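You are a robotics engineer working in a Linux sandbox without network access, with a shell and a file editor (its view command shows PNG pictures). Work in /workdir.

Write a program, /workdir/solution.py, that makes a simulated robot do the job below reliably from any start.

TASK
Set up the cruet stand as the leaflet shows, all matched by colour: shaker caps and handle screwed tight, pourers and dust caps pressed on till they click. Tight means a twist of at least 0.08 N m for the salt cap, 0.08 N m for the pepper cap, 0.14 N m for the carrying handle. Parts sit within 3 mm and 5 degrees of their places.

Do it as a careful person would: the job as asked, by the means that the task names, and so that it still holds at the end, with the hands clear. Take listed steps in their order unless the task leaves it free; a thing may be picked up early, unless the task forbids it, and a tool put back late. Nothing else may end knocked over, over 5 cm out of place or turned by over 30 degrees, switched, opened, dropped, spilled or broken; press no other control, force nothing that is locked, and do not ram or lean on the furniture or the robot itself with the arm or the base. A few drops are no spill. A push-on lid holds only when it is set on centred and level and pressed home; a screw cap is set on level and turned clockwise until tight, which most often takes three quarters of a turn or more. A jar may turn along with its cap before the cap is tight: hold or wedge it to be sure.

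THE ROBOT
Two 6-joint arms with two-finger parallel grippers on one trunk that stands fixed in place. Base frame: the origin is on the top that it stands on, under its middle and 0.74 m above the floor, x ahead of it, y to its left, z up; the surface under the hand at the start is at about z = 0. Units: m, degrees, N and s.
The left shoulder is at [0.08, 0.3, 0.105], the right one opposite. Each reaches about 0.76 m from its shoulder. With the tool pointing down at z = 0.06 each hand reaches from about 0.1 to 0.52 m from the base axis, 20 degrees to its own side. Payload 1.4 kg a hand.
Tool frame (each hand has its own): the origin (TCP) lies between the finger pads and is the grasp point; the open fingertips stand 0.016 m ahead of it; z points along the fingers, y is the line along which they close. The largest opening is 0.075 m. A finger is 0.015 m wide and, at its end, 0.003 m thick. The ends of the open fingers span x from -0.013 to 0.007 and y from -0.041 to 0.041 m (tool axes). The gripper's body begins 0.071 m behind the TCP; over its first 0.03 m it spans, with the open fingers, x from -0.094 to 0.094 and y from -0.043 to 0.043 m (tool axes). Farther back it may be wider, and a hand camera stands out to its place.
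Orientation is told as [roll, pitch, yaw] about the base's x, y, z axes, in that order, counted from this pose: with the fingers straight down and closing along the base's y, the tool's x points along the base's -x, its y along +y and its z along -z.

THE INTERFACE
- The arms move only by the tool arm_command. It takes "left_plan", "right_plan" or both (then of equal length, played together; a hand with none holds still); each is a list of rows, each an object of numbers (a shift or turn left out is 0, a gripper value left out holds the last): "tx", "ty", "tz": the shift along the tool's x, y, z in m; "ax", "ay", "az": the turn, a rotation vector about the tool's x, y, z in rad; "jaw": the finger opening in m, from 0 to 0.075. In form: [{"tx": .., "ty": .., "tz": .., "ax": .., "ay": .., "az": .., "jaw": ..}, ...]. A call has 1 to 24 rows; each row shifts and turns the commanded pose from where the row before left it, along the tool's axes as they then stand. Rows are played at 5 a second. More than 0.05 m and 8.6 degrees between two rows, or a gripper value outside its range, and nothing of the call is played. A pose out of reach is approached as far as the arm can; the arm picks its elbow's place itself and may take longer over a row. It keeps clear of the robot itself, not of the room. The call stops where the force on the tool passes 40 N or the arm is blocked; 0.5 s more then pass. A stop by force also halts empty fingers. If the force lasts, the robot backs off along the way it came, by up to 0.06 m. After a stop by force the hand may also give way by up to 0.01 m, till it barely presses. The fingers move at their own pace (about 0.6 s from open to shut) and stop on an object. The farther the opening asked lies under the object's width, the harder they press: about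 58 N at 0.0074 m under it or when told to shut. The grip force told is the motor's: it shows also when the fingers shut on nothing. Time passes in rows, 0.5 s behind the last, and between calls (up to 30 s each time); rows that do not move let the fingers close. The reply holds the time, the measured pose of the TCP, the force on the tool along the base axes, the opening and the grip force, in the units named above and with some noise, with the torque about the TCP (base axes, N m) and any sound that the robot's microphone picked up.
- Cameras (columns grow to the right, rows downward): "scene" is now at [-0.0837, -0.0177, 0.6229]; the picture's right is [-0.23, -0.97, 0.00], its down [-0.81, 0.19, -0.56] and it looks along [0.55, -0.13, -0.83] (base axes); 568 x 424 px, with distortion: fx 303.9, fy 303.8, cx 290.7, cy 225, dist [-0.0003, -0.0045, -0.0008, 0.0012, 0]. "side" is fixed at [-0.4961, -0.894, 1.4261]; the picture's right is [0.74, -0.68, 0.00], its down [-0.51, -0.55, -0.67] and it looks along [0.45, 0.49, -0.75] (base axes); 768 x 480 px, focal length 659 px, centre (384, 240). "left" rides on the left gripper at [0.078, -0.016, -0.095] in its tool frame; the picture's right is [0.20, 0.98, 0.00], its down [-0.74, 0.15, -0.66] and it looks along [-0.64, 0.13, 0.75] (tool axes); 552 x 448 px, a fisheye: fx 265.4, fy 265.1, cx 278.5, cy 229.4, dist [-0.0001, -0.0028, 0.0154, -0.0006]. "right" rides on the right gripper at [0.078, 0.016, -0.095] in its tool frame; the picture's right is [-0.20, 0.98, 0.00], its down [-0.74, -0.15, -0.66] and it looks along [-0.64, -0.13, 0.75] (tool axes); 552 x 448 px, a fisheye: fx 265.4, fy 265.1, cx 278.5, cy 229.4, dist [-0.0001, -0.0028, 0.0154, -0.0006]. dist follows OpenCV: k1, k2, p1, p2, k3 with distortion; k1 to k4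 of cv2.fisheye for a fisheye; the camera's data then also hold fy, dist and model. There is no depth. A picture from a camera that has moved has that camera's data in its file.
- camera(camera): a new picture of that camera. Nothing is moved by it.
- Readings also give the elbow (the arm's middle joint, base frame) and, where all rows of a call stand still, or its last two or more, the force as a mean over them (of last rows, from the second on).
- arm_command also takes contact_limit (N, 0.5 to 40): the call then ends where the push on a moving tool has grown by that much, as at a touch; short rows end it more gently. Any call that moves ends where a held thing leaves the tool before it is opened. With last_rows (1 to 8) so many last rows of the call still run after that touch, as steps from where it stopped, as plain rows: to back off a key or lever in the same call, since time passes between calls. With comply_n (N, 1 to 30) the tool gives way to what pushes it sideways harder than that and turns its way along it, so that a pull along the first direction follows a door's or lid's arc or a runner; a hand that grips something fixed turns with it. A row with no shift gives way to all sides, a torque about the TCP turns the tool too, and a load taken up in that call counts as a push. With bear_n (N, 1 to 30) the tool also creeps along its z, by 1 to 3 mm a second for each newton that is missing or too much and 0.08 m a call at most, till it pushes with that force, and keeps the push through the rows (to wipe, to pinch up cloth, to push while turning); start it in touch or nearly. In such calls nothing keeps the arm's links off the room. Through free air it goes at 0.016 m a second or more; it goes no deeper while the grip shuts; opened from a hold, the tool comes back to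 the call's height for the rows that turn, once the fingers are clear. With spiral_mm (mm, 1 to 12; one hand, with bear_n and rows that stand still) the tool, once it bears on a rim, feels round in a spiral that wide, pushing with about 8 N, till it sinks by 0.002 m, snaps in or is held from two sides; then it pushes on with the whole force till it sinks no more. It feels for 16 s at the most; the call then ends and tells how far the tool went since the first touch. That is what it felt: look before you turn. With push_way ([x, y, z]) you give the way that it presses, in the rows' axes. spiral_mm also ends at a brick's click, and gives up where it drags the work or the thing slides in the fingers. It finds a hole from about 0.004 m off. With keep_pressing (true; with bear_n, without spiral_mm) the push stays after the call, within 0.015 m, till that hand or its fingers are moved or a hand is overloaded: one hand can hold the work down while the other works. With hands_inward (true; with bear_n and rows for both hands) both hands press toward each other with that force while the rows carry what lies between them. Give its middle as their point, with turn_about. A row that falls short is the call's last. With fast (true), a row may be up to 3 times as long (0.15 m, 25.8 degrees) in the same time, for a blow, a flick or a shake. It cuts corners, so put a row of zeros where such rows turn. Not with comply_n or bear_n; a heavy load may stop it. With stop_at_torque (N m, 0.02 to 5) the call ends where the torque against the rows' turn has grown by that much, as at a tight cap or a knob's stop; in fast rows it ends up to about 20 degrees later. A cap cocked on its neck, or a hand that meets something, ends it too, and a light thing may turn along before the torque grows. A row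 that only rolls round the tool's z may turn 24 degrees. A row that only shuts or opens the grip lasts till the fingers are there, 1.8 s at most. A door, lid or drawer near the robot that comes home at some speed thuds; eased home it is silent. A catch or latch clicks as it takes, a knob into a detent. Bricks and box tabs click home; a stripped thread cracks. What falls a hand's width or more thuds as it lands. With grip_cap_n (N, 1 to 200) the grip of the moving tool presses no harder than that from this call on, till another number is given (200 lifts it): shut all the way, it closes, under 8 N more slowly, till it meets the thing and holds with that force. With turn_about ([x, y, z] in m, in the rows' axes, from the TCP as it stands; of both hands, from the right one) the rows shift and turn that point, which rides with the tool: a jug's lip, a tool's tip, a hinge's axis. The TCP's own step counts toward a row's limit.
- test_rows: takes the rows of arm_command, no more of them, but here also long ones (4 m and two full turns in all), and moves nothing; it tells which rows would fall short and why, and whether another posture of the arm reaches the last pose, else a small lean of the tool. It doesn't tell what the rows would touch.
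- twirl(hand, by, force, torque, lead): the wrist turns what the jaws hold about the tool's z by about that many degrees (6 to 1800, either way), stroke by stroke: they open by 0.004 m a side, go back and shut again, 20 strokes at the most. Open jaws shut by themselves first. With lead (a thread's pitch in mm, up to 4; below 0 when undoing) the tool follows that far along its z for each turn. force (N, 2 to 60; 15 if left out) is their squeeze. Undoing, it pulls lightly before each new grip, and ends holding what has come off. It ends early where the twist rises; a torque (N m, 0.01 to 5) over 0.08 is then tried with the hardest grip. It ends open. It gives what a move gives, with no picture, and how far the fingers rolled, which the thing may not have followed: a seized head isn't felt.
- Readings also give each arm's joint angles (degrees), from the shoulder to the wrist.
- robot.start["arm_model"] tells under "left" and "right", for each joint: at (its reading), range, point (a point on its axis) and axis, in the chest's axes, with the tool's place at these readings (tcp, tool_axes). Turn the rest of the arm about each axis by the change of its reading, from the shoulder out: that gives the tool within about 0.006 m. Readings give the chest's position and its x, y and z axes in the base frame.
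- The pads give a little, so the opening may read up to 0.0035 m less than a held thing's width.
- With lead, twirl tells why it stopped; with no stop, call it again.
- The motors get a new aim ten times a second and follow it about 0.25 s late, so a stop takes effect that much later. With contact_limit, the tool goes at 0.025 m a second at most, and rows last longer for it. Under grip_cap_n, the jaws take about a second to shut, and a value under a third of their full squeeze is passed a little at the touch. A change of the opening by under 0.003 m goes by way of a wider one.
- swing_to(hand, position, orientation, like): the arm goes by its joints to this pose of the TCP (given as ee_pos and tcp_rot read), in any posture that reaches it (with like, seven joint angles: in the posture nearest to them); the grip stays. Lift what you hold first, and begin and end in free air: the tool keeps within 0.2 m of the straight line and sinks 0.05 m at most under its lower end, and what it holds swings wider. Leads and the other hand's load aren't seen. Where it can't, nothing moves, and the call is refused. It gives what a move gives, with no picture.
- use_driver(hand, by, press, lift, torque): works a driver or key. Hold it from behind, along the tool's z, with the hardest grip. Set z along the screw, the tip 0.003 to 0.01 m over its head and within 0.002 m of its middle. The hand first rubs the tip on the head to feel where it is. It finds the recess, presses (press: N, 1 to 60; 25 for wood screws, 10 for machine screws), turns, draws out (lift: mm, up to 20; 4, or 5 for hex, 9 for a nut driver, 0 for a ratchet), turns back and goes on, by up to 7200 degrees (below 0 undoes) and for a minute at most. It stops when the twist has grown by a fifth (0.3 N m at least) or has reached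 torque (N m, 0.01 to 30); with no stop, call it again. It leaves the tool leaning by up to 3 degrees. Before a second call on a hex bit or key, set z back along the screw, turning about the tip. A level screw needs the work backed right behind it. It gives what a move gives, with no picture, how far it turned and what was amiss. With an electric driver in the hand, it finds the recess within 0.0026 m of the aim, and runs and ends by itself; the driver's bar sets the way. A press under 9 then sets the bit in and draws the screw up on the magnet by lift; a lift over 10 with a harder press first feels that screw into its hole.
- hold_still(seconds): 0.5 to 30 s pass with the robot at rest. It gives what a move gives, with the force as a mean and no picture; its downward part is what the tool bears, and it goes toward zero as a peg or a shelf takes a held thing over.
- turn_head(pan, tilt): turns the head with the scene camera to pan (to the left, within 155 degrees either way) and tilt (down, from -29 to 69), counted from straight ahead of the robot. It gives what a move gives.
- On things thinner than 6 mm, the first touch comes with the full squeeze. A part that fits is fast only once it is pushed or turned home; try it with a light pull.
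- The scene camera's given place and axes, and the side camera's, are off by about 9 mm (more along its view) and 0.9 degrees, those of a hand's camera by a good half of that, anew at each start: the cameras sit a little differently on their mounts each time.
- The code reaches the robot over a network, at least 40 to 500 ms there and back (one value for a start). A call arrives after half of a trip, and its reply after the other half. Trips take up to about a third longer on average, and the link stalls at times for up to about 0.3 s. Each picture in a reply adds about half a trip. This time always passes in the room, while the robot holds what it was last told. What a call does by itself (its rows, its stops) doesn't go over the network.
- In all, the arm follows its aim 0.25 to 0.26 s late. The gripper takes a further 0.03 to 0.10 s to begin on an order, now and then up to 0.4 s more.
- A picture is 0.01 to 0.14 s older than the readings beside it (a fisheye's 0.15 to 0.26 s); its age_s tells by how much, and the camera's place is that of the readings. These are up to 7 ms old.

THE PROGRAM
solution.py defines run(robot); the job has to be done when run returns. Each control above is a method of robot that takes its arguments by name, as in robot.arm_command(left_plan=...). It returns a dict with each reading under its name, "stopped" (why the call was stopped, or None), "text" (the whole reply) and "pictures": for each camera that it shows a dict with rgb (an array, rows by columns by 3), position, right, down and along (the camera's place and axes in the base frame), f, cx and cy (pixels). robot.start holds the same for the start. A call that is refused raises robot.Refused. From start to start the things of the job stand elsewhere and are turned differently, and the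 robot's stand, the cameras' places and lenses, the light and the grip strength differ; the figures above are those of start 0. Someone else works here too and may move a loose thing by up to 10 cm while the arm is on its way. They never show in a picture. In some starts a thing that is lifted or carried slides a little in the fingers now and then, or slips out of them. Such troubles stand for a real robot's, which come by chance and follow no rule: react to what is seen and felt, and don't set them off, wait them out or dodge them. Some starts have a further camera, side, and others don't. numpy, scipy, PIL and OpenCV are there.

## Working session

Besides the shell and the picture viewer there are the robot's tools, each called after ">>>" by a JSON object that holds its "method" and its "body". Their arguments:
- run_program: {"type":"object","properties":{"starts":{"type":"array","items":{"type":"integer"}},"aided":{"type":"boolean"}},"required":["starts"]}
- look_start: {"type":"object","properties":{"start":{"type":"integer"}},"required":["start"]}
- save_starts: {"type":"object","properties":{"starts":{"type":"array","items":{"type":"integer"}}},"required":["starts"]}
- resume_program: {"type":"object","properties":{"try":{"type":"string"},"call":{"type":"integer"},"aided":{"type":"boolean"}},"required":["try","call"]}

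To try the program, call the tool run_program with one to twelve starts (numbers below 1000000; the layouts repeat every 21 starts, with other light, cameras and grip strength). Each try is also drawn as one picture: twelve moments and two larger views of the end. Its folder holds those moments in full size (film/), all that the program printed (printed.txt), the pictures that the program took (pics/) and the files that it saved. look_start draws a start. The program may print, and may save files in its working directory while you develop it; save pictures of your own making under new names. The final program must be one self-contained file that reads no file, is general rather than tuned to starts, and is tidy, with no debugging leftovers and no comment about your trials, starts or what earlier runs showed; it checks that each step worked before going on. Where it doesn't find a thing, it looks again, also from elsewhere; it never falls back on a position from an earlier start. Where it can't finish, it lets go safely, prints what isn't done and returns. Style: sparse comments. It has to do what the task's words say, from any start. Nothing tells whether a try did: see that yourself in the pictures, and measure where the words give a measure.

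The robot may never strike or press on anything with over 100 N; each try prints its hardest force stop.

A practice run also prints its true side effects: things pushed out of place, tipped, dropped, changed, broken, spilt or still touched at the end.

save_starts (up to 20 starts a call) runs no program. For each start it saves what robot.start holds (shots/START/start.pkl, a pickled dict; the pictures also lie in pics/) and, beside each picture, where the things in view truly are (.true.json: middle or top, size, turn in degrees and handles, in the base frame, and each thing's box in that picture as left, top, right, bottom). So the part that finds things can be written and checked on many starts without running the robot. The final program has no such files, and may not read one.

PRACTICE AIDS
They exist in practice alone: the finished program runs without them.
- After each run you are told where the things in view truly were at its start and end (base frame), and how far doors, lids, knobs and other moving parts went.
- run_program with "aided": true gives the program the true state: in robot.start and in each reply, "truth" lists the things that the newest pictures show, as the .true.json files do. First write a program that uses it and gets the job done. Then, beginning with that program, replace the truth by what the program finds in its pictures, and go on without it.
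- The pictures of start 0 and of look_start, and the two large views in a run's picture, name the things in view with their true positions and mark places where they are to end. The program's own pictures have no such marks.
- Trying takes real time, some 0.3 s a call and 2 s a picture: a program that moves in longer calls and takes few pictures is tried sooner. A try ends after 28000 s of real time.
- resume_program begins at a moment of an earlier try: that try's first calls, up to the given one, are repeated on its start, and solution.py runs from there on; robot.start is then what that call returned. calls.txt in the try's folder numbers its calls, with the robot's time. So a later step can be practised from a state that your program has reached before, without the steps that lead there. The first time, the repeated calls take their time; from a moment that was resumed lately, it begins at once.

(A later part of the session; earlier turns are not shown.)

>>> {"method": "run_program", "body": {"starts": [273,274,278,281,282,285,287,289,291,292,293], "aided": false}}

```text
start 273: the program ran to its end; ended at 1827 s after 1017 calls; force stops 0; side effects: none; picture: runs/026_start273/film.png
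truly, at the start (base frame, m): oil cruet middle [0.49, 0.109, 0.071], turned 72.0 degrees; vinegar cruet middle [0.438, -0.201, 0.071], turned 30.0 degrees; salt shaker middle [0.361, 0.124, 0.047], turned -57.0 degrees; pepper shaker middle [0.396, -0.271, 0.047], turned 63.0 degrees; oil pourer middle [0.484, 0.285, 0.039], turned -79.0 degrees; oil dust cap middle [0.313, 0.208, 0.023], turned 167.0 degrees; vinegar pourer middle [0.484, -0.353, 0.039], turned -62.0 degrees; vinegar dust cap middle [0.324, -0.286, 0.023], turned 16.0 degrees; salt cap middle [0.225, 0.16, 0.02], turned -128.0 degrees; pepper cap middle [0.244, -0.252, 0.02], turned -33.0 degrees; carrying handle middle [0.244, -0.463, 0.113], turned -2.0 degrees; cruet base middle [0.407, -0.038, 0.032], turned -90.0 degrees; cruet board middle [0.367, -0.038, 0.019], turned -90.0 degrees; red striped towel middle [0.355, 0.582, 0.019], its own corners [[0.329, 0.669, 0.013], [0.264, 0.549, 0.001], [0.342, 0.473, 0.002], [0.528, 0.622, 0.002]], 31% lying open; cruet leaflet middle [0.661, -0.004, 0.133], turned -91.0 degrees
truly, at the end (base frame, m): oil cruet middle [0.443, 0.021, 0.081], turned 89.0 degrees; vinegar cruet middle [0.443, -0.095, 0.081], turned 0.0 degrees; salt shaker middle [0.367, 0.021, 0.057], turned -2.0 degrees; pepper shaker middle [0.367, -0.095, 0.057], turned -4.0 degrees; oil pourer middle [0.443, 0.021, 0.153], turned -104.0 degrees; oil dust cap middle [0.443, 0.021, 0.177], turned 146.0 degrees; vinegar pourer middle [0.443, -0.095, 0.153], turned -34.0 degrees; vinegar dust cap middle [0.443, -0.095, 0.177], turned 36.0 degrees; salt cap middle [0.367, 0.021, 0.087], turned 61.0 degrees; pepper cap middle [0.367, -0.095, 0.087], turned 163.0 degrees; carrying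 handle middle [0.407, -0.037, 0.141], turned 108.0 degrees; red striped towel middle [0.355, 0.582, 0.019], its own corners [[0.329, 0.669, 0.013], [0.264, 0.549, 0.001], [0.342, 0.473, 0.002], [0.528, 0.622, 0.002]], 31% lying open; green napkin middle [0.099, 0.633, 0.02], its own corners [[0.121, 0.618, 0.001], [0.083, 0.513, 0.001], [0.146, 0.593, 0.011], [0.082, 0.777, 0.001]], 18% lying open
The cruet stand is set up. Twists felt: salt cap 5.23 N m, pepper cap 0.35 N m, carrying handle 0.56 N m.

start 274: the program ran to its end; ended at 1864 s after 994 calls; force stops 0; side effects: none; picture: runs/026_start274/film.png
truly, at the start (base frame, m): oil cruet middle [0.483, 0.202, 0.071], turned 119.0 degrees; vinegar cruet middle [0.406, -0.176, 0.071], turned -86.0 degrees; salt shaker middle [0.387, 0.241, 0.047], turned -164.0 degrees; pepper shaker middle [0.343, -0.202, 0.047], turned -177.0 degrees; oil pourer middle [0.473, 0.316, 0.039], turned 88.0 degrees; oil dust cap middle [0.292, 0.317, 0.023], turned -115.0 degrees; vinegar pourer middle [0.468, -0.302, 0.039], turned -3.0 degrees; vinegar dust cap middle [0.294, -0.295, 0.023], turned 83.0 degrees; salt cap middle [0.243, 0.221, 0.02], turned 9.0 degrees; pepper cap middle [0.262, -0.227, 0.02], turned 23.0 degrees; carrying handle middle [0.25, -0.378, 0.113], turned -55.0 degrees; cruet base middle [0.407, 0.012, 0.032], turned -90.0 degrees; cruet board middle [0.367, 0.012, 0.019], turned -90.0 degrees; cruet leaflet middle [0.653, 0.06, 0.133], turned -88.0 degrees; red striped towel middle [0.355, 0.632, 0.019], its own corners [[0.329, 0.719, 0.013], [0.264, 0.599, 0.001], [0.342, 0.523, 0.002], [0.528, 0.672, 0.002]], 31% lying open
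truly, at the end (base frame, m): oil cruet middle [0.443, 0.07, 0.081], turned 89.0 degrees; vinegar cruet middle [0.442, -0.045, 0.081], turned -90.0 degrees; salt shaker middle [0.367, 0.071, 0.057], turned 176.0 degrees; pepper shaker middle [0.367, -0.045, 0.057], turned 176.0 degrees; oil pourer middle [0.443, 0.07, 0.153], turned 61.0 degrees; oil dust cap middle [0.443, 0.07, 0.177], turned -109.0 degrees; vinegar pourer middle [0.442, -0.045, 0.153], turned 31.0 degrees; vinegar dust cap middle [0.442, -0.045, 0.177], turned 123.0 degrees; salt cap middle [0.367, 0.071, 0.087], turned -165.0 degrees; pepper cap middle [0.367, -0.045, 0.087], turned -171.0 degrees; carrying handle middle [0.407, 0.013, 0.141], turned 37.0 degrees; red striped towel middle [0.355, 0.632, 0.019], its own corners [[0.329, 0.719, 0.013], [0.264, 0.599, 0.001], [0.342, 0.523, 0.002], [0.528, 0.672, 0.002]], 31% lying open; green napkin middle [0.099, 0.683, 0.02], its own corners [[0.121, 0.668, 0.001], [0.083, 0.563, 0.001], [0.146, 0.643, 0.011], [0.082, 0.827, 0.001]], 18% lying open
oil dust cap: the oil dust cap is not seen where it should be
The cruet stand is set up. Twists felt: salt cap 0.31 N m, pepper cap 0.51 N m, carrying handle 0.79 N m.

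start 278: the program ran to its end; ended at 2573 s after 1356 calls; force stops 0; side effects: none; picture: runs/026_start278/film.png
truly, at the start (base frame, m): oil cruet middle [0.475, 0.121, 0.071], turned 58.0 degrees; vinegar cruet middle [0.472, -0.258, 0.071], turned 19.0 degrees; salt shaker middle [0.327, 0.183, 0.047], turned -22.0 degrees; pepper shaker middle [0.348, -0.184, 0.047], turned 126.0 degrees; oil pourer middle [0.401, 0.286, 0.039], turned 6.0 degrees; oil dust cap middle [0.309, 0.291, 0.023], turned -179.0 degrees; vinegar pourer middle [0.395, -0.274, 0.039], turned -170.0 degrees; vinegar dust cap middle [0.298, -0.323, 0.023], turned 101.0 degrees; salt cap middle [0.181, 0.093, 0.008], turned 25.0 degrees; pepper cap middle [0.264, -0.242, 0.02], turned -64.0 degrees; carrying handle middle [0.156, -0.421, 0.101], turned -130.0 degrees; cruet base middle [0.407, -0.038, 0.032], turned -90.0 degrees; cruet board middle [0.367, -0.038, 0.019], turned -90.0 degrees; red striped towel middle [0.355, 0.582, 0.019], its own corners [[0.329, 0.669, 0.013], [0.264, 0.549, 0.001], [0.342, 0.473, 0.002], [0.528, 0.622, 0.002]], 31% lying open; cruet leaflet middle [0.657, -0.038, 0.133], turned -90.0 degrees
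truly, at the end (base frame, m): oil cruet middle [0.444, 0.02, 0.081], turned 89.0 degrees; vinegar cruet middle [0.443, -0.095, 0.081], turned 0.0 degrees; salt shaker middle [0.368, 0.021, 0.057], turned -4.0 degrees; pepper shaker middle [0.367, -0.095, 0.057], turned 86.0 degrees; oil pourer middle [0.444, 0.02, 0.153], turned -33.0 degrees; oil dust cap middle [0.444, 0.02, 0.177], turned 141.0 degrees; vinegar pourer middle [0.443, -0.095, 0.153], turned -148.0 degrees; vinegar dust cap middle [0.443, -0.095, 0.177], turned 149.0 degrees; salt cap middle [0.368, 0.021, 0.087], turned -166.0 degrees; pepper cap middle [0.367, -0.095, 0.087], turned 99.0 degrees; carrying handle middle [0.407, -0.038, 0.141], turned -68.0 degrees; red striped towel middle [0.355, 0.582, 0.019], its own corners [[0.329, 0.669, 0.013], [0.264, 0.549, 0.001], [0.342, 0.473, 0.002], [0.528, 0.622, 0.002]], 31% lying open; green napkin middle [0.099, 0.633, 0.02], its own corners [[0.121, 0.618, 0.001], [0.083, 0.513, 0.001], [0.146, 0.593, 0.011], [0.082, 0.777, 0.001]], 18% lying open
salt shaker: the salt shaker does not go in
carrying handle: the fingers do not come to rest round the carrying handle
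carrying handle: the fingers do not come to rest round the carrying handle
carrying handle: the fingers do not come to rest round the carrying handle
carrying handle: the fingers do not come to rest round the carrying handle
The cruet stand is set up. Twists felt: salt cap 0.32 N m, pepper cap 0.46 N m, carrying handle 0.65 N m.

start 281: the program ran to its end; ended at 2360 s after 1133 calls; force stops 0; side effects: none; picture: runs/026_start281/film.png
truly, at the start (base frame, m): oil cruet middle [0.408, 0.147, 0.071], turned -136.0 degrees; vinegar cruet middle [0.435, -0.273, 0.071], turned -29.0 degrees; salt shaker middle [0.332, 0.178, 0.047], turned 56.0 degrees; pepper shaker middle [0.329, -0.219, 0.047], turned 99.0 degrees; oil pourer middle [0.49, 0.197, 0.039], turned -67.0 degrees; oil dust cap middle [0.307, 0.232, 0.023], turned -90.0 degrees; vinegar pourer middle [0.405, -0.411, 0.039], turned -100.0 degrees; vinegar dust cap middle [0.285, -0.35, 0.023], turned -57.0 degrees; salt cap middle [0.261, 0.164, 0.02], turned 0.0 degrees; pepper cap middle [0.252, -0.264, 0.02], turned -17.0 degrees; carrying handle middle [0.196, -0.476, 0.101], turned 108.0 degrees; cruet base middle [0.407, -0.038, 0.032], turned -90.0 degrees; cruet board middle [0.367, -0.038, 0.019], turned -90.0 degrees; red striped towel middle [0.355, 0.582, 0.019], its own corners [[0.329, 0.669, 0.013], [0.264, 0.549, 0.001], [0.342, 0.473, 0.002], [0.528, 0.622, 0.002]], 31% lying open; cruet leaflet middle [0.657, -0.038, 0.133], turned -90.0 degrees
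truly, at the end (base frame, m): oil cruet middle [0.443, 0.021, 0.081], turned -92.0 degrees; vinegar cruet middle [0.442, -0.094, 0.081], turned 0.0 degrees; salt shaker middle [0.367, 0.021, 0.057], turned 86.0 degrees; pepper shaker middle [0.367, -0.095, 0.057], turned 86.0 degrees; oil pourer middle [0.443, 0.021, 0.153], turned -94.0 degrees; oil dust cap middle [0.443, 0.021, 0.177], turned -115.0 degrees; vinegar pourer middle [0.442, -0.094, 0.153], turned -51.0 degrees; vinegar dust cap middle [0.442, -0.094, 0.177], turned 2.0 degrees; salt cap middle [0.367, 0.021, 0.087], turned -159.0 degrees; pepper cap middle [0.367, -0.095, 0.087], turned 167.0 degrees; carrying handle middle [0.407, -0.037, 0.141], turned -134.0 degrees; red striped towel middle [0.355, 0.582, 0.019], its own corners [[0.329, 0.669, 0.013], [0.264, 0.549, 0.001], [0.342, 0.473, 0.002], [0.528, 0.622, 0.002]], 31% lying open; green napkin middle [0.099, 0.633, 0.02], its own corners [[0.121, 0.618, 0.001], [0.083, 0.513, 0.001], [0.146, 0.593, 0.011], [0.082, 0.777, 0.001]], 18% lying open
oil dust cap: the oil dust cap is not seen where it should be
The cruet stand is set up. Twists felt: salt cap 0.38 N m, pepper cap 0.33 N m, carrying handle 0.60 N m.

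start 282: the program ran to its end; ended at 2107 s after 1110 calls; force stops 0; side effects: none; picture: runs/026_start282/film.png
truly, at the start (base frame, m): oil cruet middle [0.41, 0.23, 0.071], turned -86.0 degrees; vinegar cruet middle [0.42, -0.156, 0.071], turned -61.0 degrees; salt shaker middle [0.348, 0.226, 0.047], turned -157.0 degrees; pepper shaker middle [0.347, -0.178, 0.047], turned -90.0 degrees; oil pourer middle [0.478, 0.259, 0.039], turned -2.0 degrees; oil dust cap middle [0.272, 0.249, 0.023], turned -49.0 degrees; vinegar pourer middle [0.461, -0.228, 0.039], turned 81.0 degrees; vinegar dust cap middle [0.318, -0.329, 0.023], turned 2.0 degrees; salt cap middle [0.24, 0.15, 0.02], turned -125.0 degrees; pepper cap middle [0.223, -0.208, 0.02], turned -54.0 degrees; carrying handle middle [0.245, -0.402, 0.113], turned 13.0 degrees; cruet base middle [0.407, 0.012, 0.032], turned -90.0 degrees; cruet board middle [0.367, 0.012, 0.019], turned -90.0 degrees; cruet leaflet middle [0.651, 0.061, 0.133], turned -90.0 degrees; red striped towel middle [0.355, 0.632, 0.019], its own corners [[0.329, 0.719, 0.013], [0.264, 0.599, 0.001], [0.342, 0.523, 0.002], [0.528, 0.672, 0.002]], 31% lying open
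truly, at the end (base frame, m): oil cruet middle [0.445, 0.071, 0.081], turned -92.0 degrees; vinegar cruet middle [0.443, -0.045, 0.081], turned -92.0 degrees; salt shaker middle [0.369, 0.072, 0.057], turned 176.0 degrees; pepper shaker middle [0.367, -0.044, 0.057], turned -93.0 degrees; oil pourer middle [0.445, 0.071, 0.153], turned -23.0 degrees; oil dust cap middle [0.445, 0.071, 0.177], turned -89.0 degrees; vinegar pourer middle [0.443, -0.045, 0.153], turned 110.0 degrees; vinegar dust cap middle [0.443, -0.045, 0.177], turned 37.0 degrees; salt cap middle [0.369, 0.072, 0.087], turned 85.0 degrees; pepper cap middle [0.367, -0.044, 0.087], turned 122.0 degrees; carrying handle middle [0.408, 0.013, 0.141], turned 105.0 degrees; red striped towel middle [0.355, 0.632, 0.019], its own corners [[0.329, 0.719, 0.013], [0.264, 0.599, 0.001], [0.342, 0.523, 0.002], [0.528, 0.672, 0.002]], 31% lying open; green napkin middle [0.099, 0.683, 0.02], its own corners [[0.121, 0.668, 0.001], [0.083, 0.563, 0.001], [0.146, 0.643, 0.011], [0.082, 0.827, 0.001]], 18% lying open
The cruet stand is set up. Twists felt: salt cap 0.65 N m, pepper cap 0.54 N m, carrying handle 0.61 N m.

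start 285: the program ran to its end; ended at 2173 s after 1083 calls; force stops 0; side effects: none; picture: runs/026_start285/film.png
truly, at the start (base frame, m): oil cruet middle [0.409, 0.17, 0.071], turned 124.0 degrees; vinegar cruet middle [0.433, -0.192, 0.071], turned -112.0 degrees; salt shaker middle [0.331, 0.164, 0.047], turned -113.0 degrees; pepper shaker middle [0.327, -0.138, 0.047], turned -97.0 degrees; oil pourer middle [0.391, 0.243, 0.039], turned 48.0 degrees; oil dust cap middle [0.292, 0.241, 0.023], turned 94.0 degrees; vinegar pourer middle [0.437, -0.335, 0.039], turned -77.0 degrees; vinegar dust cap middle [0.285, -0.258, 0.023], turned -118.0 degrees; salt cap middle [0.18, 0.2, 0.008], turned 142.0 degrees; pepper cap middle [0.208, -0.193, 0.02], turned -28.0 degrees; carrying handle middle [0.231, -0.388, 0.113], turned 175.0 degrees; cruet base middle [0.407, 0.012, 0.032], turned -90.0 degrees; cruet board middle [0.367, 0.012, 0.019], turned -90.0 degrees; red striped towel middle [0.355, 0.632, 0.019], its own corners [[0.329, 0.719, 0.013], [0.264, 0.599, 0.001], [0.342, 0.523, 0.002], [0.528, 0.672, 0.002]], 31% lying open; cruet leaflet middle [0.657, 0.012, 0.133], turned -90.0 degrees
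truly, at the end (base frame, m): oil cruet middle [0.443, 0.072, 0.081], turned 179.0 degrees; vinegar cruet middle [0.443, -0.045, 0.081], turned -92.0 degrees; salt shaker middle [0.368, 0.071, 0.057], turned -93.0 degrees; pepper shaker middle [0.367, -0.045, 0.057], turned -94.0 degrees; oil pourer middle [0.443, 0.072, 0.153], turned 26.0 degrees; oil dust cap middle [0.443, 0.072, 0.177], turned 63.0 degrees; vinegar pourer middle [0.443, -0.045, 0.153], turned -35.0 degrees; vinegar dust cap middle [0.443, -0.045, 0.177], turned -73.0 degrees; salt cap middle [0.368, 0.071, 0.087], turned -33.0 degrees; pepper cap middle [0.367, -0.045, 0.087], turned 139.0 degrees; carrying handle middle [0.407, 0.013, 0.141], turned -96.0 degrees; red striped towel middle [0.355, 0.632, 0.019], its own corners [[0.329, 0.719, 0.013], [0.264, 0.599, 0.001], [0.342, 0.523, 0.002], [0.528, 0.672, 0.002]], 31% lying open
The cruet stand is set up. Twists felt: salt cap 0.59 N m, pepper cap 0.44 N m, carrying handle 0.58 N m.

start 287: the program ran to its end; ended at 1991 s after 1049 calls; force stops 0; side effects: none; picture: runs/026_start287/film.png
truly, at the start (base frame, m): oil cruet middle [0.419, 0.154, 0.071], turned 110.0 degrees; vinegar cruet middle [0.485, -0.202, 0.071], turned -179.0 degrees; salt shaker middle [0.347, 0.202, 0.047], turned -90.0 degrees; pepper shaker middle [0.37, -0.164, 0.047], turned 44.0 degrees; oil pourer middle [0.427, 0.255, 0.039], turned -77.0 degrees; oil dust cap middle [0.302, 0.266, 0.023], turned 117.0 degrees; vinegar pourer middle [0.439, -0.31, 0.039], turned 9.0 degrees; vinegar dust cap middle [0.329, -0.328, 0.023], turned 160.0 degrees; salt cap middle [0.182, 0.175, 0.008], turned 149.0 degrees; pepper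 cap middle [0.241, -0.121, 0.02], turned -122.0 degrees; carrying handle middle [0.192, -0.348, 0.101], turned 47.0 degrees; cruet base middle [0.407, 0.012, 0.032], turned -90.0 degrees; cruet board middle [0.367, 0.012, 0.019], turned -90.0 degrees; red striped towel middle [0.355, 0.632, 0.019], its own corners [[0.329, 0.719, 0.013], [0.264, 0.599, 0.001], [0.342, 0.523, 0.002], [0.528, 0.672, 0.002]], 31% lying open; cruet leaflet middle [0.657, 0.012, 0.133], turned -90.0 degrees
truly, at the end (base frame, m): oil cruet middle [0.444, 0.071, 0.081], turned 89.0 degrees; vinegar cruet middle [0.444, -0.045, 0.081], turned -179.0 degrees; salt shaker middle [0.368, 0.071, 0.057], turned 86.0 degrees; pepper shaker middle [0.368, -0.044, 0.057], turned -4.0 degrees; oil pourer middle [0.444, 0.071, 0.153], turned -70.0 degrees; oil dust cap middle [0.444, 0.071, 0.177], turned 102.0 degrees; vinegar pourer middle [0.444, -0.045, 0.153], turned 60.0 degrees; vinegar dust cap middle [0.444, -0.045, 0.177], turned -162.0 degrees; salt cap middle [0.368, 0.071, 0.087], turned -35.0 degrees; pepper cap middle [0.368, -0.044, 0.087], turned 29.0 degrees; carrying handle middle [0.408, 0.013, 0.141], turned 96.0 degrees; red striped towel middle [0.355, 0.632, 0.019], its own corners [[0.329, 0.719, 0.013], [0.264, 0.599, 0.001], [0.342, 0.523, 0.002], [0.528, 0.672, 0.002]], 31% lying open; green napkin middle [0.099, 0.683, 0.02], its own corners [[0.121, 0.668, 0.001], [0.083, 0.563, 0.001], [0.146, 0.643, 0.011], [0.082, 0.827, 0.001]], 18% lying open
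pepper shaker: the pepper shaker is not well between the fingers
The cruet stand is set up. Twists felt: salt cap 0.77 N m, pepper cap 0.72 N m, carrying handle 0.44 N m.

start 289: the program ran to its end; ended at 2036 s after 998 calls; force stops 0; side effects: none; picture: runs/026_start289/film.png
truly, at the start (base frame, m): oil cruet middle [0.363, 0.151, 0.071], turned 55.0 degrees; vinegar cruet middle [0.431, -0.183, 0.071], turned 42.0 degrees; salt shaker middle [0.272, 0.132, 0.047], turned 20.0 degrees; pepper shaker middle [0.347, -0.179, 0.047], turned -50.0 degrees; oil pourer middle [0.368, 0.308, 0.039], turned 55.0 degrees; oil dust cap middle [0.253, 0.28, 0.023], turned -177.0 degrees; vinegar pourer middle [0.428, -0.332, 0.039], turned 64.0 degrees; vinegar dust cap middle [0.257, -0.308, 0.023], turned -90.0 degrees; salt cap middle [0.221, 0.227, 0.02], turned -89.0 degrees; pepper cap middle [0.205, -0.158, 0.02], turned 93.0 degrees; carrying handle middle [0.213, -0.353, 0.113], turned 153.0 degrees; cruet base middle [0.357, -0.038, 0.032], turned -90.0 degrees; cruet board middle [0.317, -0.038, 0.019], turned -90.0 degrees; red striped towel middle [0.305, 0.582, 0.019], its own corners [[0.279, 0.669, 0.013], [0.214, 0.549, 0.001], [0.292, 0.473, 0.002], [0.478, 0.622, 0.002]], 31% lying open; cruet leaflet middle [0.603, -0.041, 0.133], turned -92.0 degrees
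truly, at the end (base frame, m): oil cruet middle [0.394, 0.021, 0.081], turned 88.0 degrees; vinegar cruet middle [0.393, -0.095, 0.081], turned 0.0 degrees; salt shaker middle [0.318, 0.021, 0.057], turned 86.0 degrees; pepper shaker middle [0.317, -0.095, 0.057], turned 176.0 degrees; oil pourer middle [0.394, 0.021, 0.153], turned 12.0 degrees; oil dust cap middle [0.394, 0.021, 0.177], turned 117.0 degrees; vinegar pourer middle [0.393, -0.095, 0.153], turned 95.0 degrees; vinegar dust cap middle [0.393, -0.095, 0.177], turned -115.0 degrees; salt cap middle [0.318, 0.021, 0.087], turned 4.0 degrees; pepper cap middle [0.317, -0.095, 0.087], turned -131.0 degrees; carrying handle middle [0.357, -0.037, 0.141], turned -138.0 degrees; red striped towel middle [0.305, 0.582, 0.019], its own corners [[0.279, 0.669, 0.013], [0.214, 0.549, 0.001], [0.292, 0.473, 0.002], [0.478, 0.622, 0.002]], 31% lying open; green napkin middle [0.049, 0.633, 0.02], its own corners [[0.071, 0.618, 0.001], [0.033, 0.513, 0.001], [0.096, 0.593, 0.011], [0.032, 0.777, 0.001]], 18% lying open
The cruet stand is set up. Twists felt: salt cap 0.46 N m, pepper cap 0.59 N m, carrying handle 0.75 N m.

start 291: the program ran to its end; ended at 1906 s after 1050 calls; force stops 0; side effects: none; picture: runs/026_start291/film.png
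truly, at the start (base frame, m): oil cruet middle [0.462, 0.236, 0.071], turned -65.0 degrees; vinegar cruet middle [0.416, -0.201, 0.071], turned 54.0 degrees; salt shaker middle [0.348, 0.221, 0.047], turned 125.0 degrees; pepper shaker middle [0.389, -0.131, 0.047], turned 164.0 degrees; oil pourer middle [0.445, 0.361, 0.039], turned -65.0 degrees; oil dust cap middle [0.299, 0.261, 0.023], turned -55.0 degrees; vinegar pourer middle [0.478, -0.292, 0.039], turned -177.0 degrees; vinegar dust cap middle [0.307, -0.258, 0.023], turned -90.0 degrees; salt cap middle [0.229, 0.244, 0.02], turned 149.0 degrees; pepper cap middle [0.235, -0.081, 0.02], turned 16.0 degrees; carrying handle middle [0.285, -0.379, 0.113], turned 172.0 degrees; cruet base middle [0.407, 0.012, 0.032], turned -90.0 degrees; cruet board middle [0.367, 0.012, 0.019], turned -90.0 degrees; red striped towel middle [0.355, 0.632, 0.019], its own corners [[0.329, 0.719, 0.013], [0.264, 0.599, 0.001], [0.342, 0.523, 0.002], [0.528, 0.672, 0.002]], 31% lying open; cruet leaflet middle [0.653, 0.025, 0.133], turned -92.0 degrees
truly, at the end (base frame, m): oil cruet middle [0.444, 0.07, 0.081], turned -91.0 degrees; vinegar cruet middle [0.443, -0.046, 0.081], turned 0.0 degrees; salt shaker middle [0.368, 0.07, 0.057], turned 86.0 degrees; pepper shaker middle [0.367, -0.046, 0.057], turned 86.0 degrees; oil pourer middle [0.444, 0.07, 0.153], turned -100.0 degrees; oil dust cap middle [0.444, 0.07, 0.177], turned -95.0 degrees; vinegar pourer middle [0.443, -0.046, 0.153], turned -142.0 degrees; vinegar dust cap middle [0.443, -0.046, 0.177], turned -57.0 degrees; salt cap middle [0.368, 0.07, 0.087], turned -47.0 degrees; pepper cap middle [0.367, -0.046, 0.087], turned 177.0 degrees; carrying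 handle middle [0.407, 0.012, 0.141], turned -155.0 degrees; red striped towel middle [0.355, 0.632, 0.019], its own corners [[0.329, 0.719, 0.013], [0.264, 0.599, 0.001], [0.342, 0.523, 0.002], [0.528, 0.672, 0.002]], 31% lying open; green napkin middle [0.099, 0.683, 0.02], its own corners [[0.121, 0.668, 0.001], [0.083, 0.563, 0.001], [0.146, 0.643, 0.011], [0.082, 0.827, 0.001]], 18% lying open
salt shaker: the salt shaker is not seen where it should be
The cruet stand is set up. Twists felt: salt cap 0.43 N m, pepper cap 0.33 N m, carrying handle 0.59 N m.

start 292: the program ran to its end; ended at 1979 s after 984 calls; force stops 0; side effects: none; picture: runs/026_start292/film.png
truly, at the start (base frame, m): oil cruet middle [0.464, 0.19, 0.071], turned -114.0 degrees; vinegar cruet middle [0.49, -0.199, 0.071], turned 127.0 degrees; salt shaker middle [0.37, 0.206, 0.047], turned -46.0 degrees; pepper shaker middle [0.357, -0.132, 0.047], turned 2.0 degrees; oil pourer middle [0.441, 0.375, 0.039], turned 50.0 degrees; oil dust cap middle [0.29, 0.315, 0.023], turned 98.0 degrees; vinegar pourer middle [0.471, -0.26, 0.039], turned -170.0 degrees; vinegar dust cap middle [0.281, -0.246, 0.023], turned 95.0 degrees; salt cap middle [0.22, 0.206, 0.02], turned 155.0 degrees; pepper cap middle [0.226, -0.145, 0.02], turned 75.0 degrees; carrying handle middle [0.207, -0.352, 0.113], turned -1.0 degrees; cruet base middle [0.407, 0.012, 0.032], turned -90.0 degrees; cruet board middle [0.367, 0.012, 0.019], turned -90.0 degrees; red striped towel middle [0.355, 0.632, 0.019], its own corners [[0.329, 0.719, 0.013], [0.264, 0.599, 0.001], [0.342, 0.523, 0.002], [0.528, 0.672, 0.002]], 31% lying open; cruet leaflet middle [0.652, -0.011, 0.133],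 turned -91.0 degrees
truly, at the end (base frame, m): oil cruet middle [0.444, 0.071, 0.081], turned -91.0 degrees; vinegar cruet middle [0.443, -0.045, 0.081], turned 88.0 degrees; salt shaker middle [0.368, 0.071, 0.057], turned -3.0 degrees; pepper shaker middle [0.367, -0.045, 0.057], turned -4.0 degrees; oil pourer middle [0.444, 0.071, 0.153], turned 9.0 degrees; oil dust cap middle [0.444, 0.071, 0.177], turned 33.0 degrees; vinegar pourer middle [0.443, -0.045, 0.153], turned -145.0 degrees; vinegar dust cap middle [0.443, -0.045, 0.177], turned 137.0 degrees; salt cap middle [0.368, 0.071, 0.087], turned 42.0 degrees; pepper cap middle [0.367, -0.045, 0.087], turned -110.0 degrees; carrying handle middle [0.407, 0.013, 0.141], turned 37.0 degrees; red striped towel middle [0.355, 0.632, 0.019], its own corners [[0.329, 0.719, 0.013], [0.264, 0.599, 0.001], [0.342, 0.523, 0.002], [0.528, 0.672, 0.002]], 31% lying open
The cruet stand is set up. Twists felt: salt cap 0.29 N m, pepper cap 0.62 N m, carrying handle 0.77 N m.

start 293: the program ran to its end; ended at 1987 s after 1063 calls; force stops 0; side effects: none; picture: runs/026_start293/film.png
truly, at the start (base frame, m): oil cruet middle [0.414, 0.195, 0.071], turned 94.0 degrees; vinegar cruet middle [0.391, -0.207, 0.071], turned -64.0 degrees; salt shaker middle [0.33, 0.219, 0.047], turned -68.0 degrees; pepper shaker middle [0.326, -0.188, 0.047], turned -2.0 degrees; oil pourer middle [0.413, 0.258, 0.039], turned 34.0 degrees; oil dust cap middle [0.292, 0.361, 0.023], turned 6.0 degrees; vinegar pourer middle [0.492, -0.295, 0.039], turned -142.0 degrees; vinegar dust cap middle [0.273, -0.223, 0.023], turned 51.0 degrees; salt cap middle [0.225, 0.172, 0.02], turned -167.0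 degrees; pepper cap middle [0.257, -0.118, 0.02], turned 34.0 degrees; carrying handle middle [0.22, -0.4, 0.113], turned -47.0 degrees; cruet base middle [0.407, 0.012, 0.032], turned -90.0 degrees; cruet board middle [0.367, 0.012, 0.019], turned -90.0 degrees; red striped towel middle [0.355, 0.632, 0.019], its own corners [[0.329, 0.719, 0.013], [0.264, 0.599, 0.001], [0.342, 0.523, 0.002], [0.528, 0.672, 0.002]], 31% lying open; cruet leaflet middle [0.649, -0.012, 0.133], turned -90.0 degrees
truly, at the end (base frame, m): oil cruet middle [0.443, 0.07, 0.081], turned 89.0 degrees; vinegar cruet middle [0.443, -0.045, 0.081], turned -91.0 degrees; salt shaker middle [0.367, 0.071, 0.057], turned -94.0 degrees; pepper shaker middle [0.367, -0.045, 0.057], turned -3.0 degrees; oil pourer middle [0.443, 0.071, 0.153], turned -21.0 degrees; oil dust cap middle [0.443, 0.071, 0.177], turned -55.0 degrees; vinegar pourer middle [0.443, -0.045, 0.153], turned -104.0 degrees; vinegar dust cap middle [0.443, -0.045, 0.177], turned 80.0 degrees; salt cap middle [0.367, 0.071, 0.087], turned 42.0 degrees; pepper cap middle [0.367, -0.045, 0.087], turned -146.0 degrees; carrying handle middle [0.407, 0.013, 0.141], turned 48.0 degrees; red striped towel middle [0.355, 0.632, 0.019], its own corners [[0.329, 0.719, 0.013], [0.264, 0.599, 0.001], [0.342, 0.523, 0.002], [0.528, 0.672, 0.002]], 31% lying open; green napkin middle [0.099, 0.683, 0.02], its own corners [[0.121, 0.668, 0.001], [0.083, 0.563, 0.001], [0.146, 0.643, 0.011], [0.082, 0.827, 0.001]], 18% lying open
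The cruet stand is set up. Twists felt: salt cap 0.38 N m, pepper cap 0.58 N m, carrying handle 0.79 N m.
```

```bash
cd /workdir && ls runs/026_start273 | head -20; grep -n "Twists\|def screw\|def tighten\|def twist" solution.py; cat runs/026_start273/printed.txt
```

```text
calls.txt
film
film.png
pics
printed.txt
solution.py
1942:        print('Not done: ' + ', '.join(undone) if undone else f'The cruet stand is set up. Twists felt: {twists}.')
2180:    def screw(self, seat):
2193:    def screw_handle(self, seat):
The cruet stand is set up. Twists felt: salt cap 5.23 N m, pepper cap 0.35 N m, carrying handle 0.56 N m.
```

View /workdir/runs/026_start273/film.png

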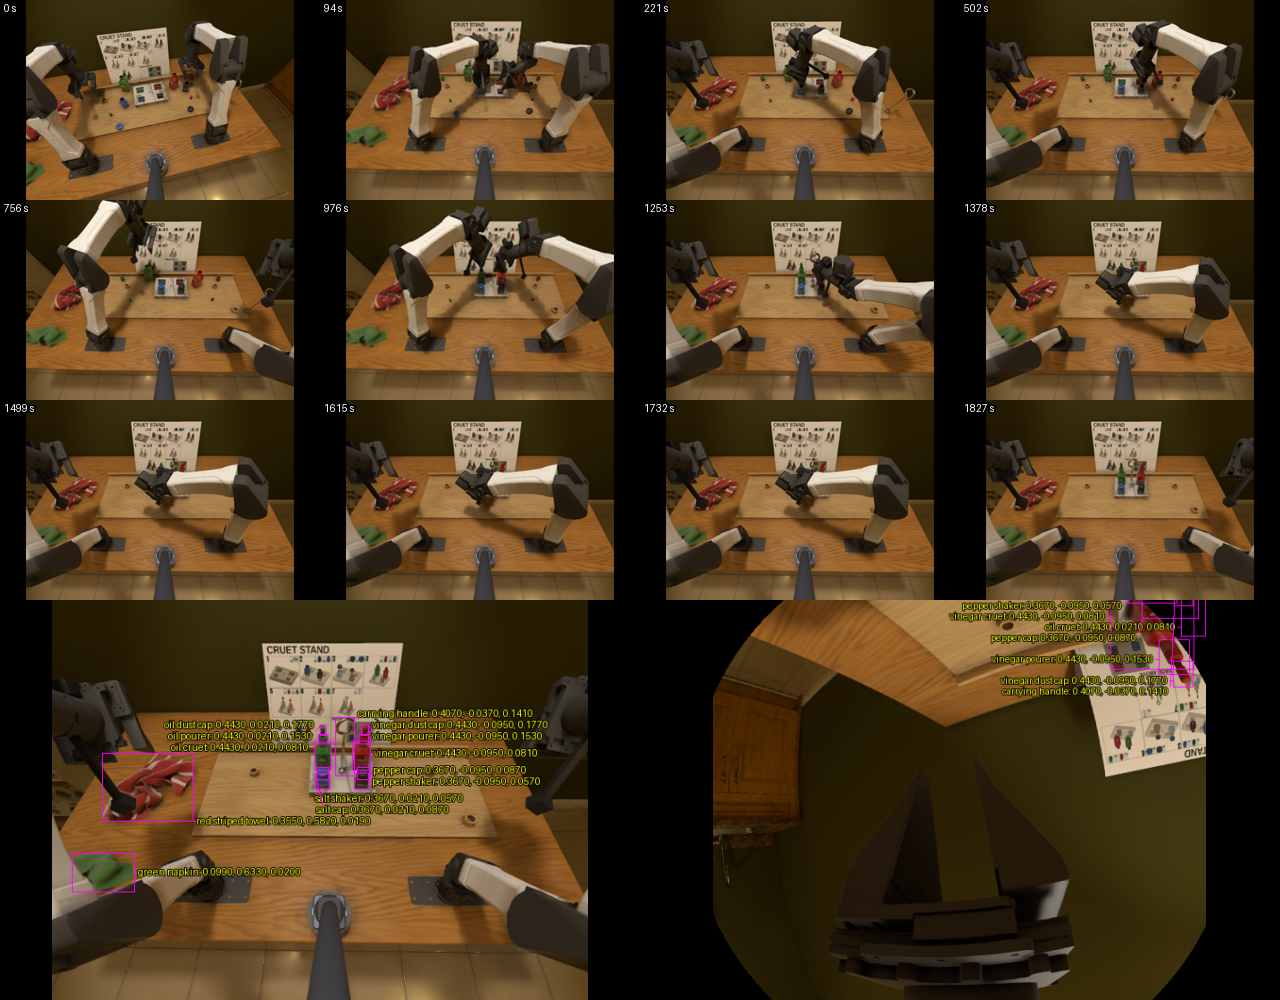

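View /workdir/runs/026_start278/film.png

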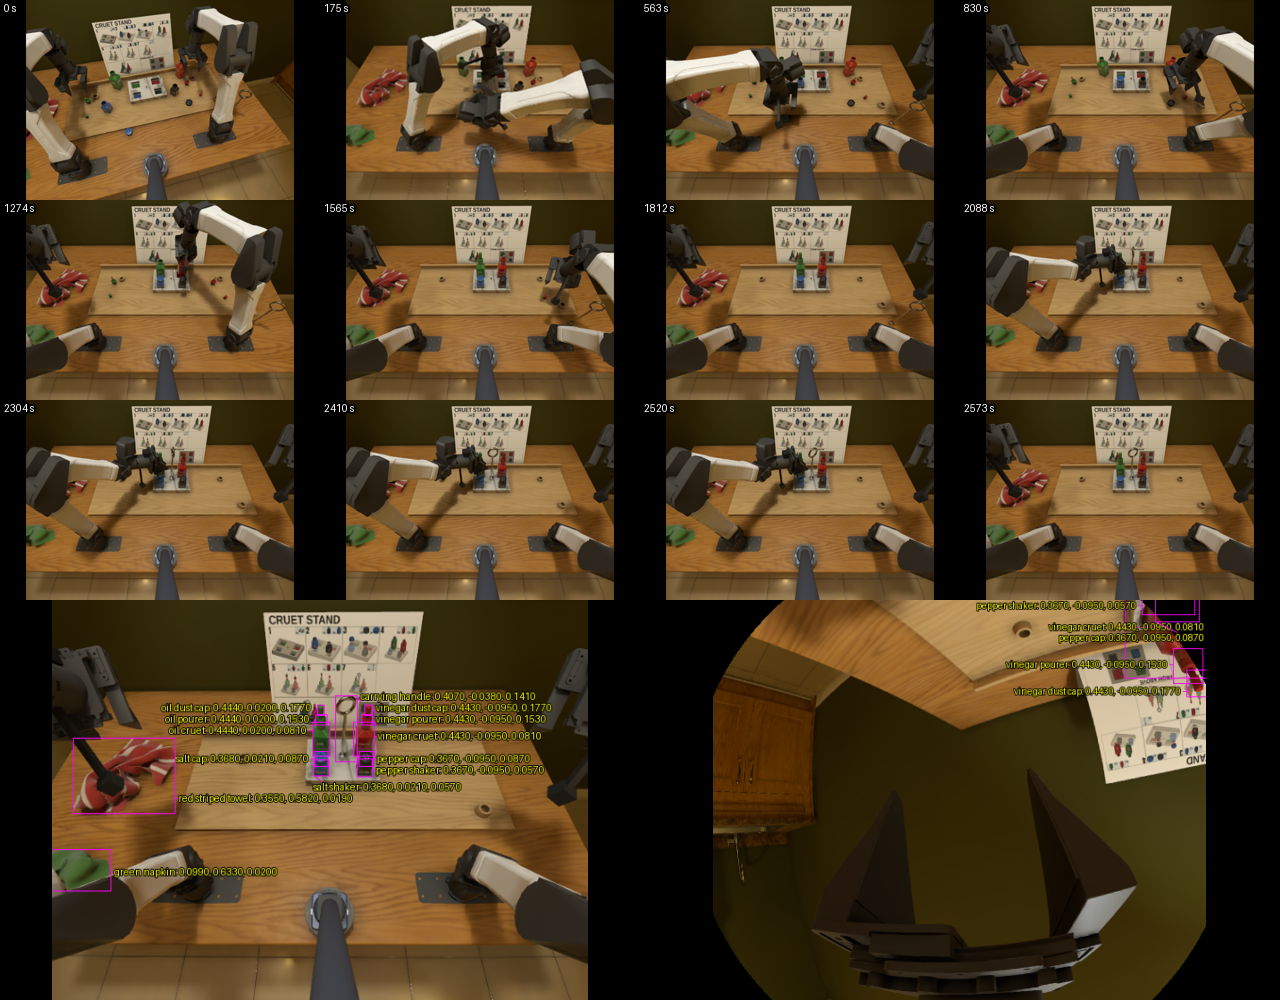

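```bash
cd /workdir && sed -n 2095,2217p solution.py
```

```text
            for again in range(5):
                arm.settle(arm.lifted(posture(seat.depth, shift), HOVER), thing.local[:3, 3])
                self.check_hold(arm, watcher)
                entry = arm.chain.fk(arm.lifted(arm.posture(), seat.depth - seat.height())) @ thing.local
                miss = inv(seat.pose() @ pose((*shift, 0))) @ entry
                if norm(miss[:2, 3]) < 0.0009 + 0.0002 * again:
                    break
            arm.follow([np.array([arm.posture(), arm.lifted(arm.posture(), seat.depth - 0.008 - seat.height())])], 0.06)
            arm.follow([np.array([arm.posture(), posture(seat.rest - 0.001)])], 0.06, push=1.5, at=thing.local[:3, 3])
            self.jostled(seat.host)
            self.check_hold(arm, watcher)
            if seat.clicked() or seat.entered(1):
                return self.leave(arm, seat, watcher)
            arm.glide(raised(arm.pose(), seat.depth + 0.02 - min(seat.height(), seat.depth)), 0.15)
        raise Trouble(f'the {thing.name} does not go in')

    def leave(self, arm, seat, watcher):
        thing, held = seat.thing, seat.thing.pose()
        if seat.snaps:
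            self.push(arm, seat, (5, 9))
        self.detach(arm, seat.level(seat.rest), spread(0.5, 1, 0.4, 2), seat.host)
        if seat.pitch:
            self.turn(arm, seat, 60, 30)
        self.release(arm)
        self.jostled(seat.host)
        self.expect(thing, arm, watcher, guesses=[(held, spread(1.5, 3, 2, 3), seat.host)])
        if not seat.entered():
            raise Trouble(f'the {thing.name} has not stayed on its seat')

    def push(self, arm, seat, forces):
        for force in forces:
            if seat.clicked():
                break
            reply = arm.glide(raised(arm.pose(), -0.002), push=force, at=apply(inv(arm.pose()), seat.pose()[:3, 3]))
            if reply['stopped']:
                break

    def press(self, seat):
        bench, thing = self.bench, seat.thing
        for most in (12, 20, None):
            if seat.home():
                return
            plan = most and plan_grasp(bench, thing, SEATED_GRIPS.get(thing.kind, thing.grips))
            if not plan:
                seat.stuck = not seat.clicked()
                raise Trouble(f'the {thing.name} does not go home')
            arm, grip, hold = plan
            thing.tried.append((arm, grip))
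            self.reach_for(arm, thing, grip, lambda: thing.pose() @ hold, (2.5, 3.5, 2))
            arm.set_jaw(0, 28)
            if arm.width > 0.004:
                self.push(arm, seat, np.linspace(3, most if seat.snaps else most / 3, 4))
            self.release(arm)
            self.jostled(thing)
            self.expect(thing, arm, guesses=[(seat.level(0), spread(0.5, 1, 0.4, 2), seat.host)])

    def turn(self, arm, seat, angle, step, limit=1.6):
        """Turn the gripped part clockwise in steps. True once the wrist falls behind by more than the limit, in degrees."""
        bench, thing, frame = self.bench, seat.thing, seat.level()
        angles = np.arange(angle + 1.0)
        path, margins = arm.chain.ik(frame @ pose(np.outer(-seat.pitch * angles / 360, UP), rotz(-angles)) @ inv(frame) @ arm.pose())
        room = bench.clearance(arm, path[::5], arm.grip.opening(False), spare=[thing])[0]
        free = (margins[::5] > 1.5) & (room > min(room[0], 0.004) - 0.003)
        last, turned, held = 5 * (np.argmin(np.r_[free, False]) - 1), 0, 0
        while turned < last and held < 2:
            goal = min(turned + (min(step, 5) if held else step), last)
            reply = arm.follow([path[turned:goal + 1]], 0.8, push=3, at=apply(inv(arm.pose()), frame[:3, 3]))
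            lag = -np.degrees(logm(arm.chain.fk(path[goal])[:3, :3] @ arm.pose()[:3, :3].T))[2]
            turned, held = goal, (held + 1 + (lag > 3.3)) * (lag > limit)
            seat.twist = np.radians(lag) * arm.STIFFNESS[5]
            if reply['stopped']:
                break
        sunk = min(seat.pitch * turned / 360, seat.height())
        thing.put(seat.level(seat.height() - sunk) @ rotation(-turned), spread(0.3, 1, 0.3, 4), seat.host)
        self.jostled(seat.host)
        return held > 1

    def stroke(self, seat, grips, squeeze, *pace):
        arm, grip, hold, angle = plan_stroke(self.bench, seat, grips)
        self.reach_for(arm, seat.thing, grip, lambda: seat.pose() @ pose(seat.height() * UP) @ hold, (3.5, 5, 3))
        self.close_on(arm, seat.thing, squeeze)
        tight = self.turn(arm, seat, angle, *pace)
        self.release(arm)
        return arm, tight

    def screw(self, seat):
        thing = seat.thing
        if thing.kind == 'handle':
            return self.screw_handle(seat)
        for count in range(12):
            arm, tight = self.stroke(seat, SEATED_GRIPS['cap'], 24 + 4 * max(count - 6, 0), 30)
            thing.loosen(spread(0, 2 * tight, 0, 0))
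            self.expect(thing, arm)
            if tight and seat.height() < 0.0025:
                return
        seat.stuck = seat.height() > 0.006
        raise Trouble(f'the {thing.name} does not get tight')

    def screw_handle(self, seat):
        """Spin the handle by its rod for as long as the ring follows, then tighten it by the ring."""
        thing, by_ring = seat.thing, False
        for _ in range(40):
            before = yaw_of(seat.miss())
            arm, tight = self.stroke(seat, RING_GRIPS, 16, 2, 2.5) if by_ring else self.stroke(seat, SEATED_GRIPS['handle'], 35, 60, 5)
            stroke = (before - yaw_of(seat.miss()) + 5) % 360 - 5
            guesses = [(seat.level() @ rotation(back), spread(0.3, 1, 0.3, 8), seat.host) for back in np.arange(stroke, 8, -20)]
            self.expect(thing, arm, None, guesses=guesses)
            followed = wrap(before - yaw_of(seat.miss()) - stroke / 2, 180) + stroke / 2
            seat.turned += followed
            if by_ring and tight and (seat.height() < 0.002 or seat.turned > 720):
                return
            by_ring = stroke < 35 if by_ring else followed < stroke / 2
        raise Trouble(f'the {thing.name} does not get tight')


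def run(robot):
    cv2.setNumThreads(1)
    job = Job(robot)
    try:
        job.work()
    except Exception as trouble:
        print(trouble)
    job.finish()
```

```bash
cd /workdir && sed -n 1,260p runs/026_start273/calls.txt | cut -c1-200 | awk 'NR>=60'
```

```text
60 120.8 s arm_command
61 121.2 s camera
62 121.4 s camera
63 122.8 s arm_command
64 124.5 s arm_command
65 124.9 s camera
66 127.8 s arm_command
67 128.2 s camera
68 130.1 s arm_command
69 131.9 s arm_command
70 132.3 s camera
71 138.0 s arm_command
72 138.5 s camera
73 139.6 s camera
74 139.8 s camera
75 141.7 s arm_command
76 142.8 s arm_command
77 147.9 s arm_command
78 148.3 s camera
79 148.5 s camera
80 153.0 s arm_command
81 153.8 s swing_to
82 155.8 s arm_command
83 157.8 s arm_command
84 158.3 s camera
85 158.5 s camera
86 162.7 s arm_command
87 164.7 s arm_command
88 166.7 s arm_command
89 168.8 s arm_command
90 169.2 s camera
91 169.3 s camera
92 173.5 s arm_command
93 173.9 s camera
94 174.1 s camera
95 178.8 s arm_command
96 181.6 s arm_command
97 182.1 s camera
98 182.2 s camera
99 185.6 s arm_command
100 186.7 s arm_command
101 188.5 s arm_command
102 188.9 s camera
103 189.1 s camera
104 195.0 s arm_command
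105 196.0 s arm_command
106 200.2 s arm_command
107 200.7 s camera
108 200.8 s camera
109 202.2 s arm_command
110 204.1 s arm_command
111 204.5 s camera
112 205.5 s swing_to
113 207.9 s arm_command
114 208.3 s camera
115 210.7 s arm_command
116 211.2 s camera
117 213.1 s arm_command
118 214.9 s arm_command
119 215.4 s camera
120 219.5 s arm_command
121 219.9 s camera
122 220.6 s camera
123 220.8 s camera
124 222.9 s arm_command
125 227.3 s arm_command
126 227.7 s camera
127 227.9 s camera
128 230.8 s arm_command
129 232.8 s arm_command
130 233.3 s camera
131 233.4 s camera
132 236.4 s arm_command
133 236.8 s camera
134 237.0 s camera
135 240.2 s arm_command
136 242.2 s arm_command
137 242.6 s camera
138 242.8 s camera
139 246.2 s arm_command
140 248.4 s arm_command
141 249.8 s arm_command
142 250.8 s arm_command
143 251.6 s swing_to
144 253.4 s arm_command
145 253.9 s camera
146 254.0 s camera
147 258.6 s arm_command
148 259.6 s arm_command
149 262.9 s arm_command
150 263.4 s camera
151 266.2 s arm_command
152 266.7 s camera
153 268.7 s arm_command
154 271.1 s arm_command
155 273.5 s arm_command
156 275.9 s arm_command
157 278.4 s arm_command
158 280.4 s arm_command
159 281.8 s arm_command
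160 282.8 s arm_command
161 283.6 s swing_to
162 285.4 s arm_command
163 285.9 s camera
164 287.2 s arm_command
165 292.7 s arm_command
166 293.2 s camera
167 296.0 s arm_command
168 296.5 s camera
169 298.5 s arm_command
170 300.9 s arm_command
171 303.3 s arm_command
172 305.7 s arm_command
173 308.1 s arm_command
174 310.2 s arm_command
175 311.6 s arm_command
176 312.6 s arm_command
177 314.4 s arm_command
178 314.8 s camera
179 316.2 s arm_command
180 321.7 s arm_command
181 322.1 s camera
182 325.0 s arm_command
183 325.4 s camera
184 327.9 s arm_command
185 328.3 s camera
186 329.5 s swing_to
187 331.9 s arm_command
188 332.4 s camera
189 334.4 s arm_command
190 336.8 s arm_command
191 339.2 s arm_command
192 341.6 s arm_command
193 344.0 s arm_command
194 346.0 s arm_command
195 347.4 s arm_command
196 348.4 s arm_command
197 350.2 s arm_command
198 350.7 s camera
199 352.0 s arm_command
200 357.7 s arm_command
201 358.2 s camera
202 361.0 s arm_command
203 361.5 s camera
204 363.5 s arm_command
205 365.9 s arm_command
206 368.4 s arm_command
207 370.8 s arm_command
208 373.2 s arm_command
209 375.2 s arm_command
210 376.6 s arm_command
211 377.6 s arm_command
212 378.4 s swing_to
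213 380.2 s arm_command
214 380.7 s camera
215 382.2 s arm_command
216 387.7 s arm_command
217 388.7 s arm_command
218 389.2 s camera
219 392.0 s arm_command
220 392.4 s camera
221 395.1 s arm_command
222 395.5 s camera
223 397.5 s arm_command
224 399.9 s arm_command
225 402.4 s arm_command
226 404.8 s arm_command
227 407.2 s arm_command
228 409.6 s arm_command
229 411.0 s arm_command
230 412.0 s arm_command
231 413.9 s arm_command
232 414.3 s camera
233 415.6 s arm_command
234 421.1 s arm_command
235 423.0 s arm_command
236 423.4 s camera
237 426.2 s arm_command
238 426.7 s camera
239 427.7 s swing_to
240 430.2 s arm_command
241 430.7 s camera
242 432.7 s arm_command
243 435.1 s arm_command
244 437.5 s arm_command
245 439.9 s arm_command
246 442.4 s arm_command
247 444.8 s arm_command
248 446.2 s arm_command
249 447.2 s arm_command
250 449.0 s arm_command
251 449.4 s camera
252 450.6 s arm_command
253 456.1 s arm_command
254 456.9 s arm_command
255 457.4 s camera
256 460.2 s arm_command
257 460.6 s camera
258 462.6 s arm_command
259 465.1 s arm_command
260 468.0 s arm_command
```

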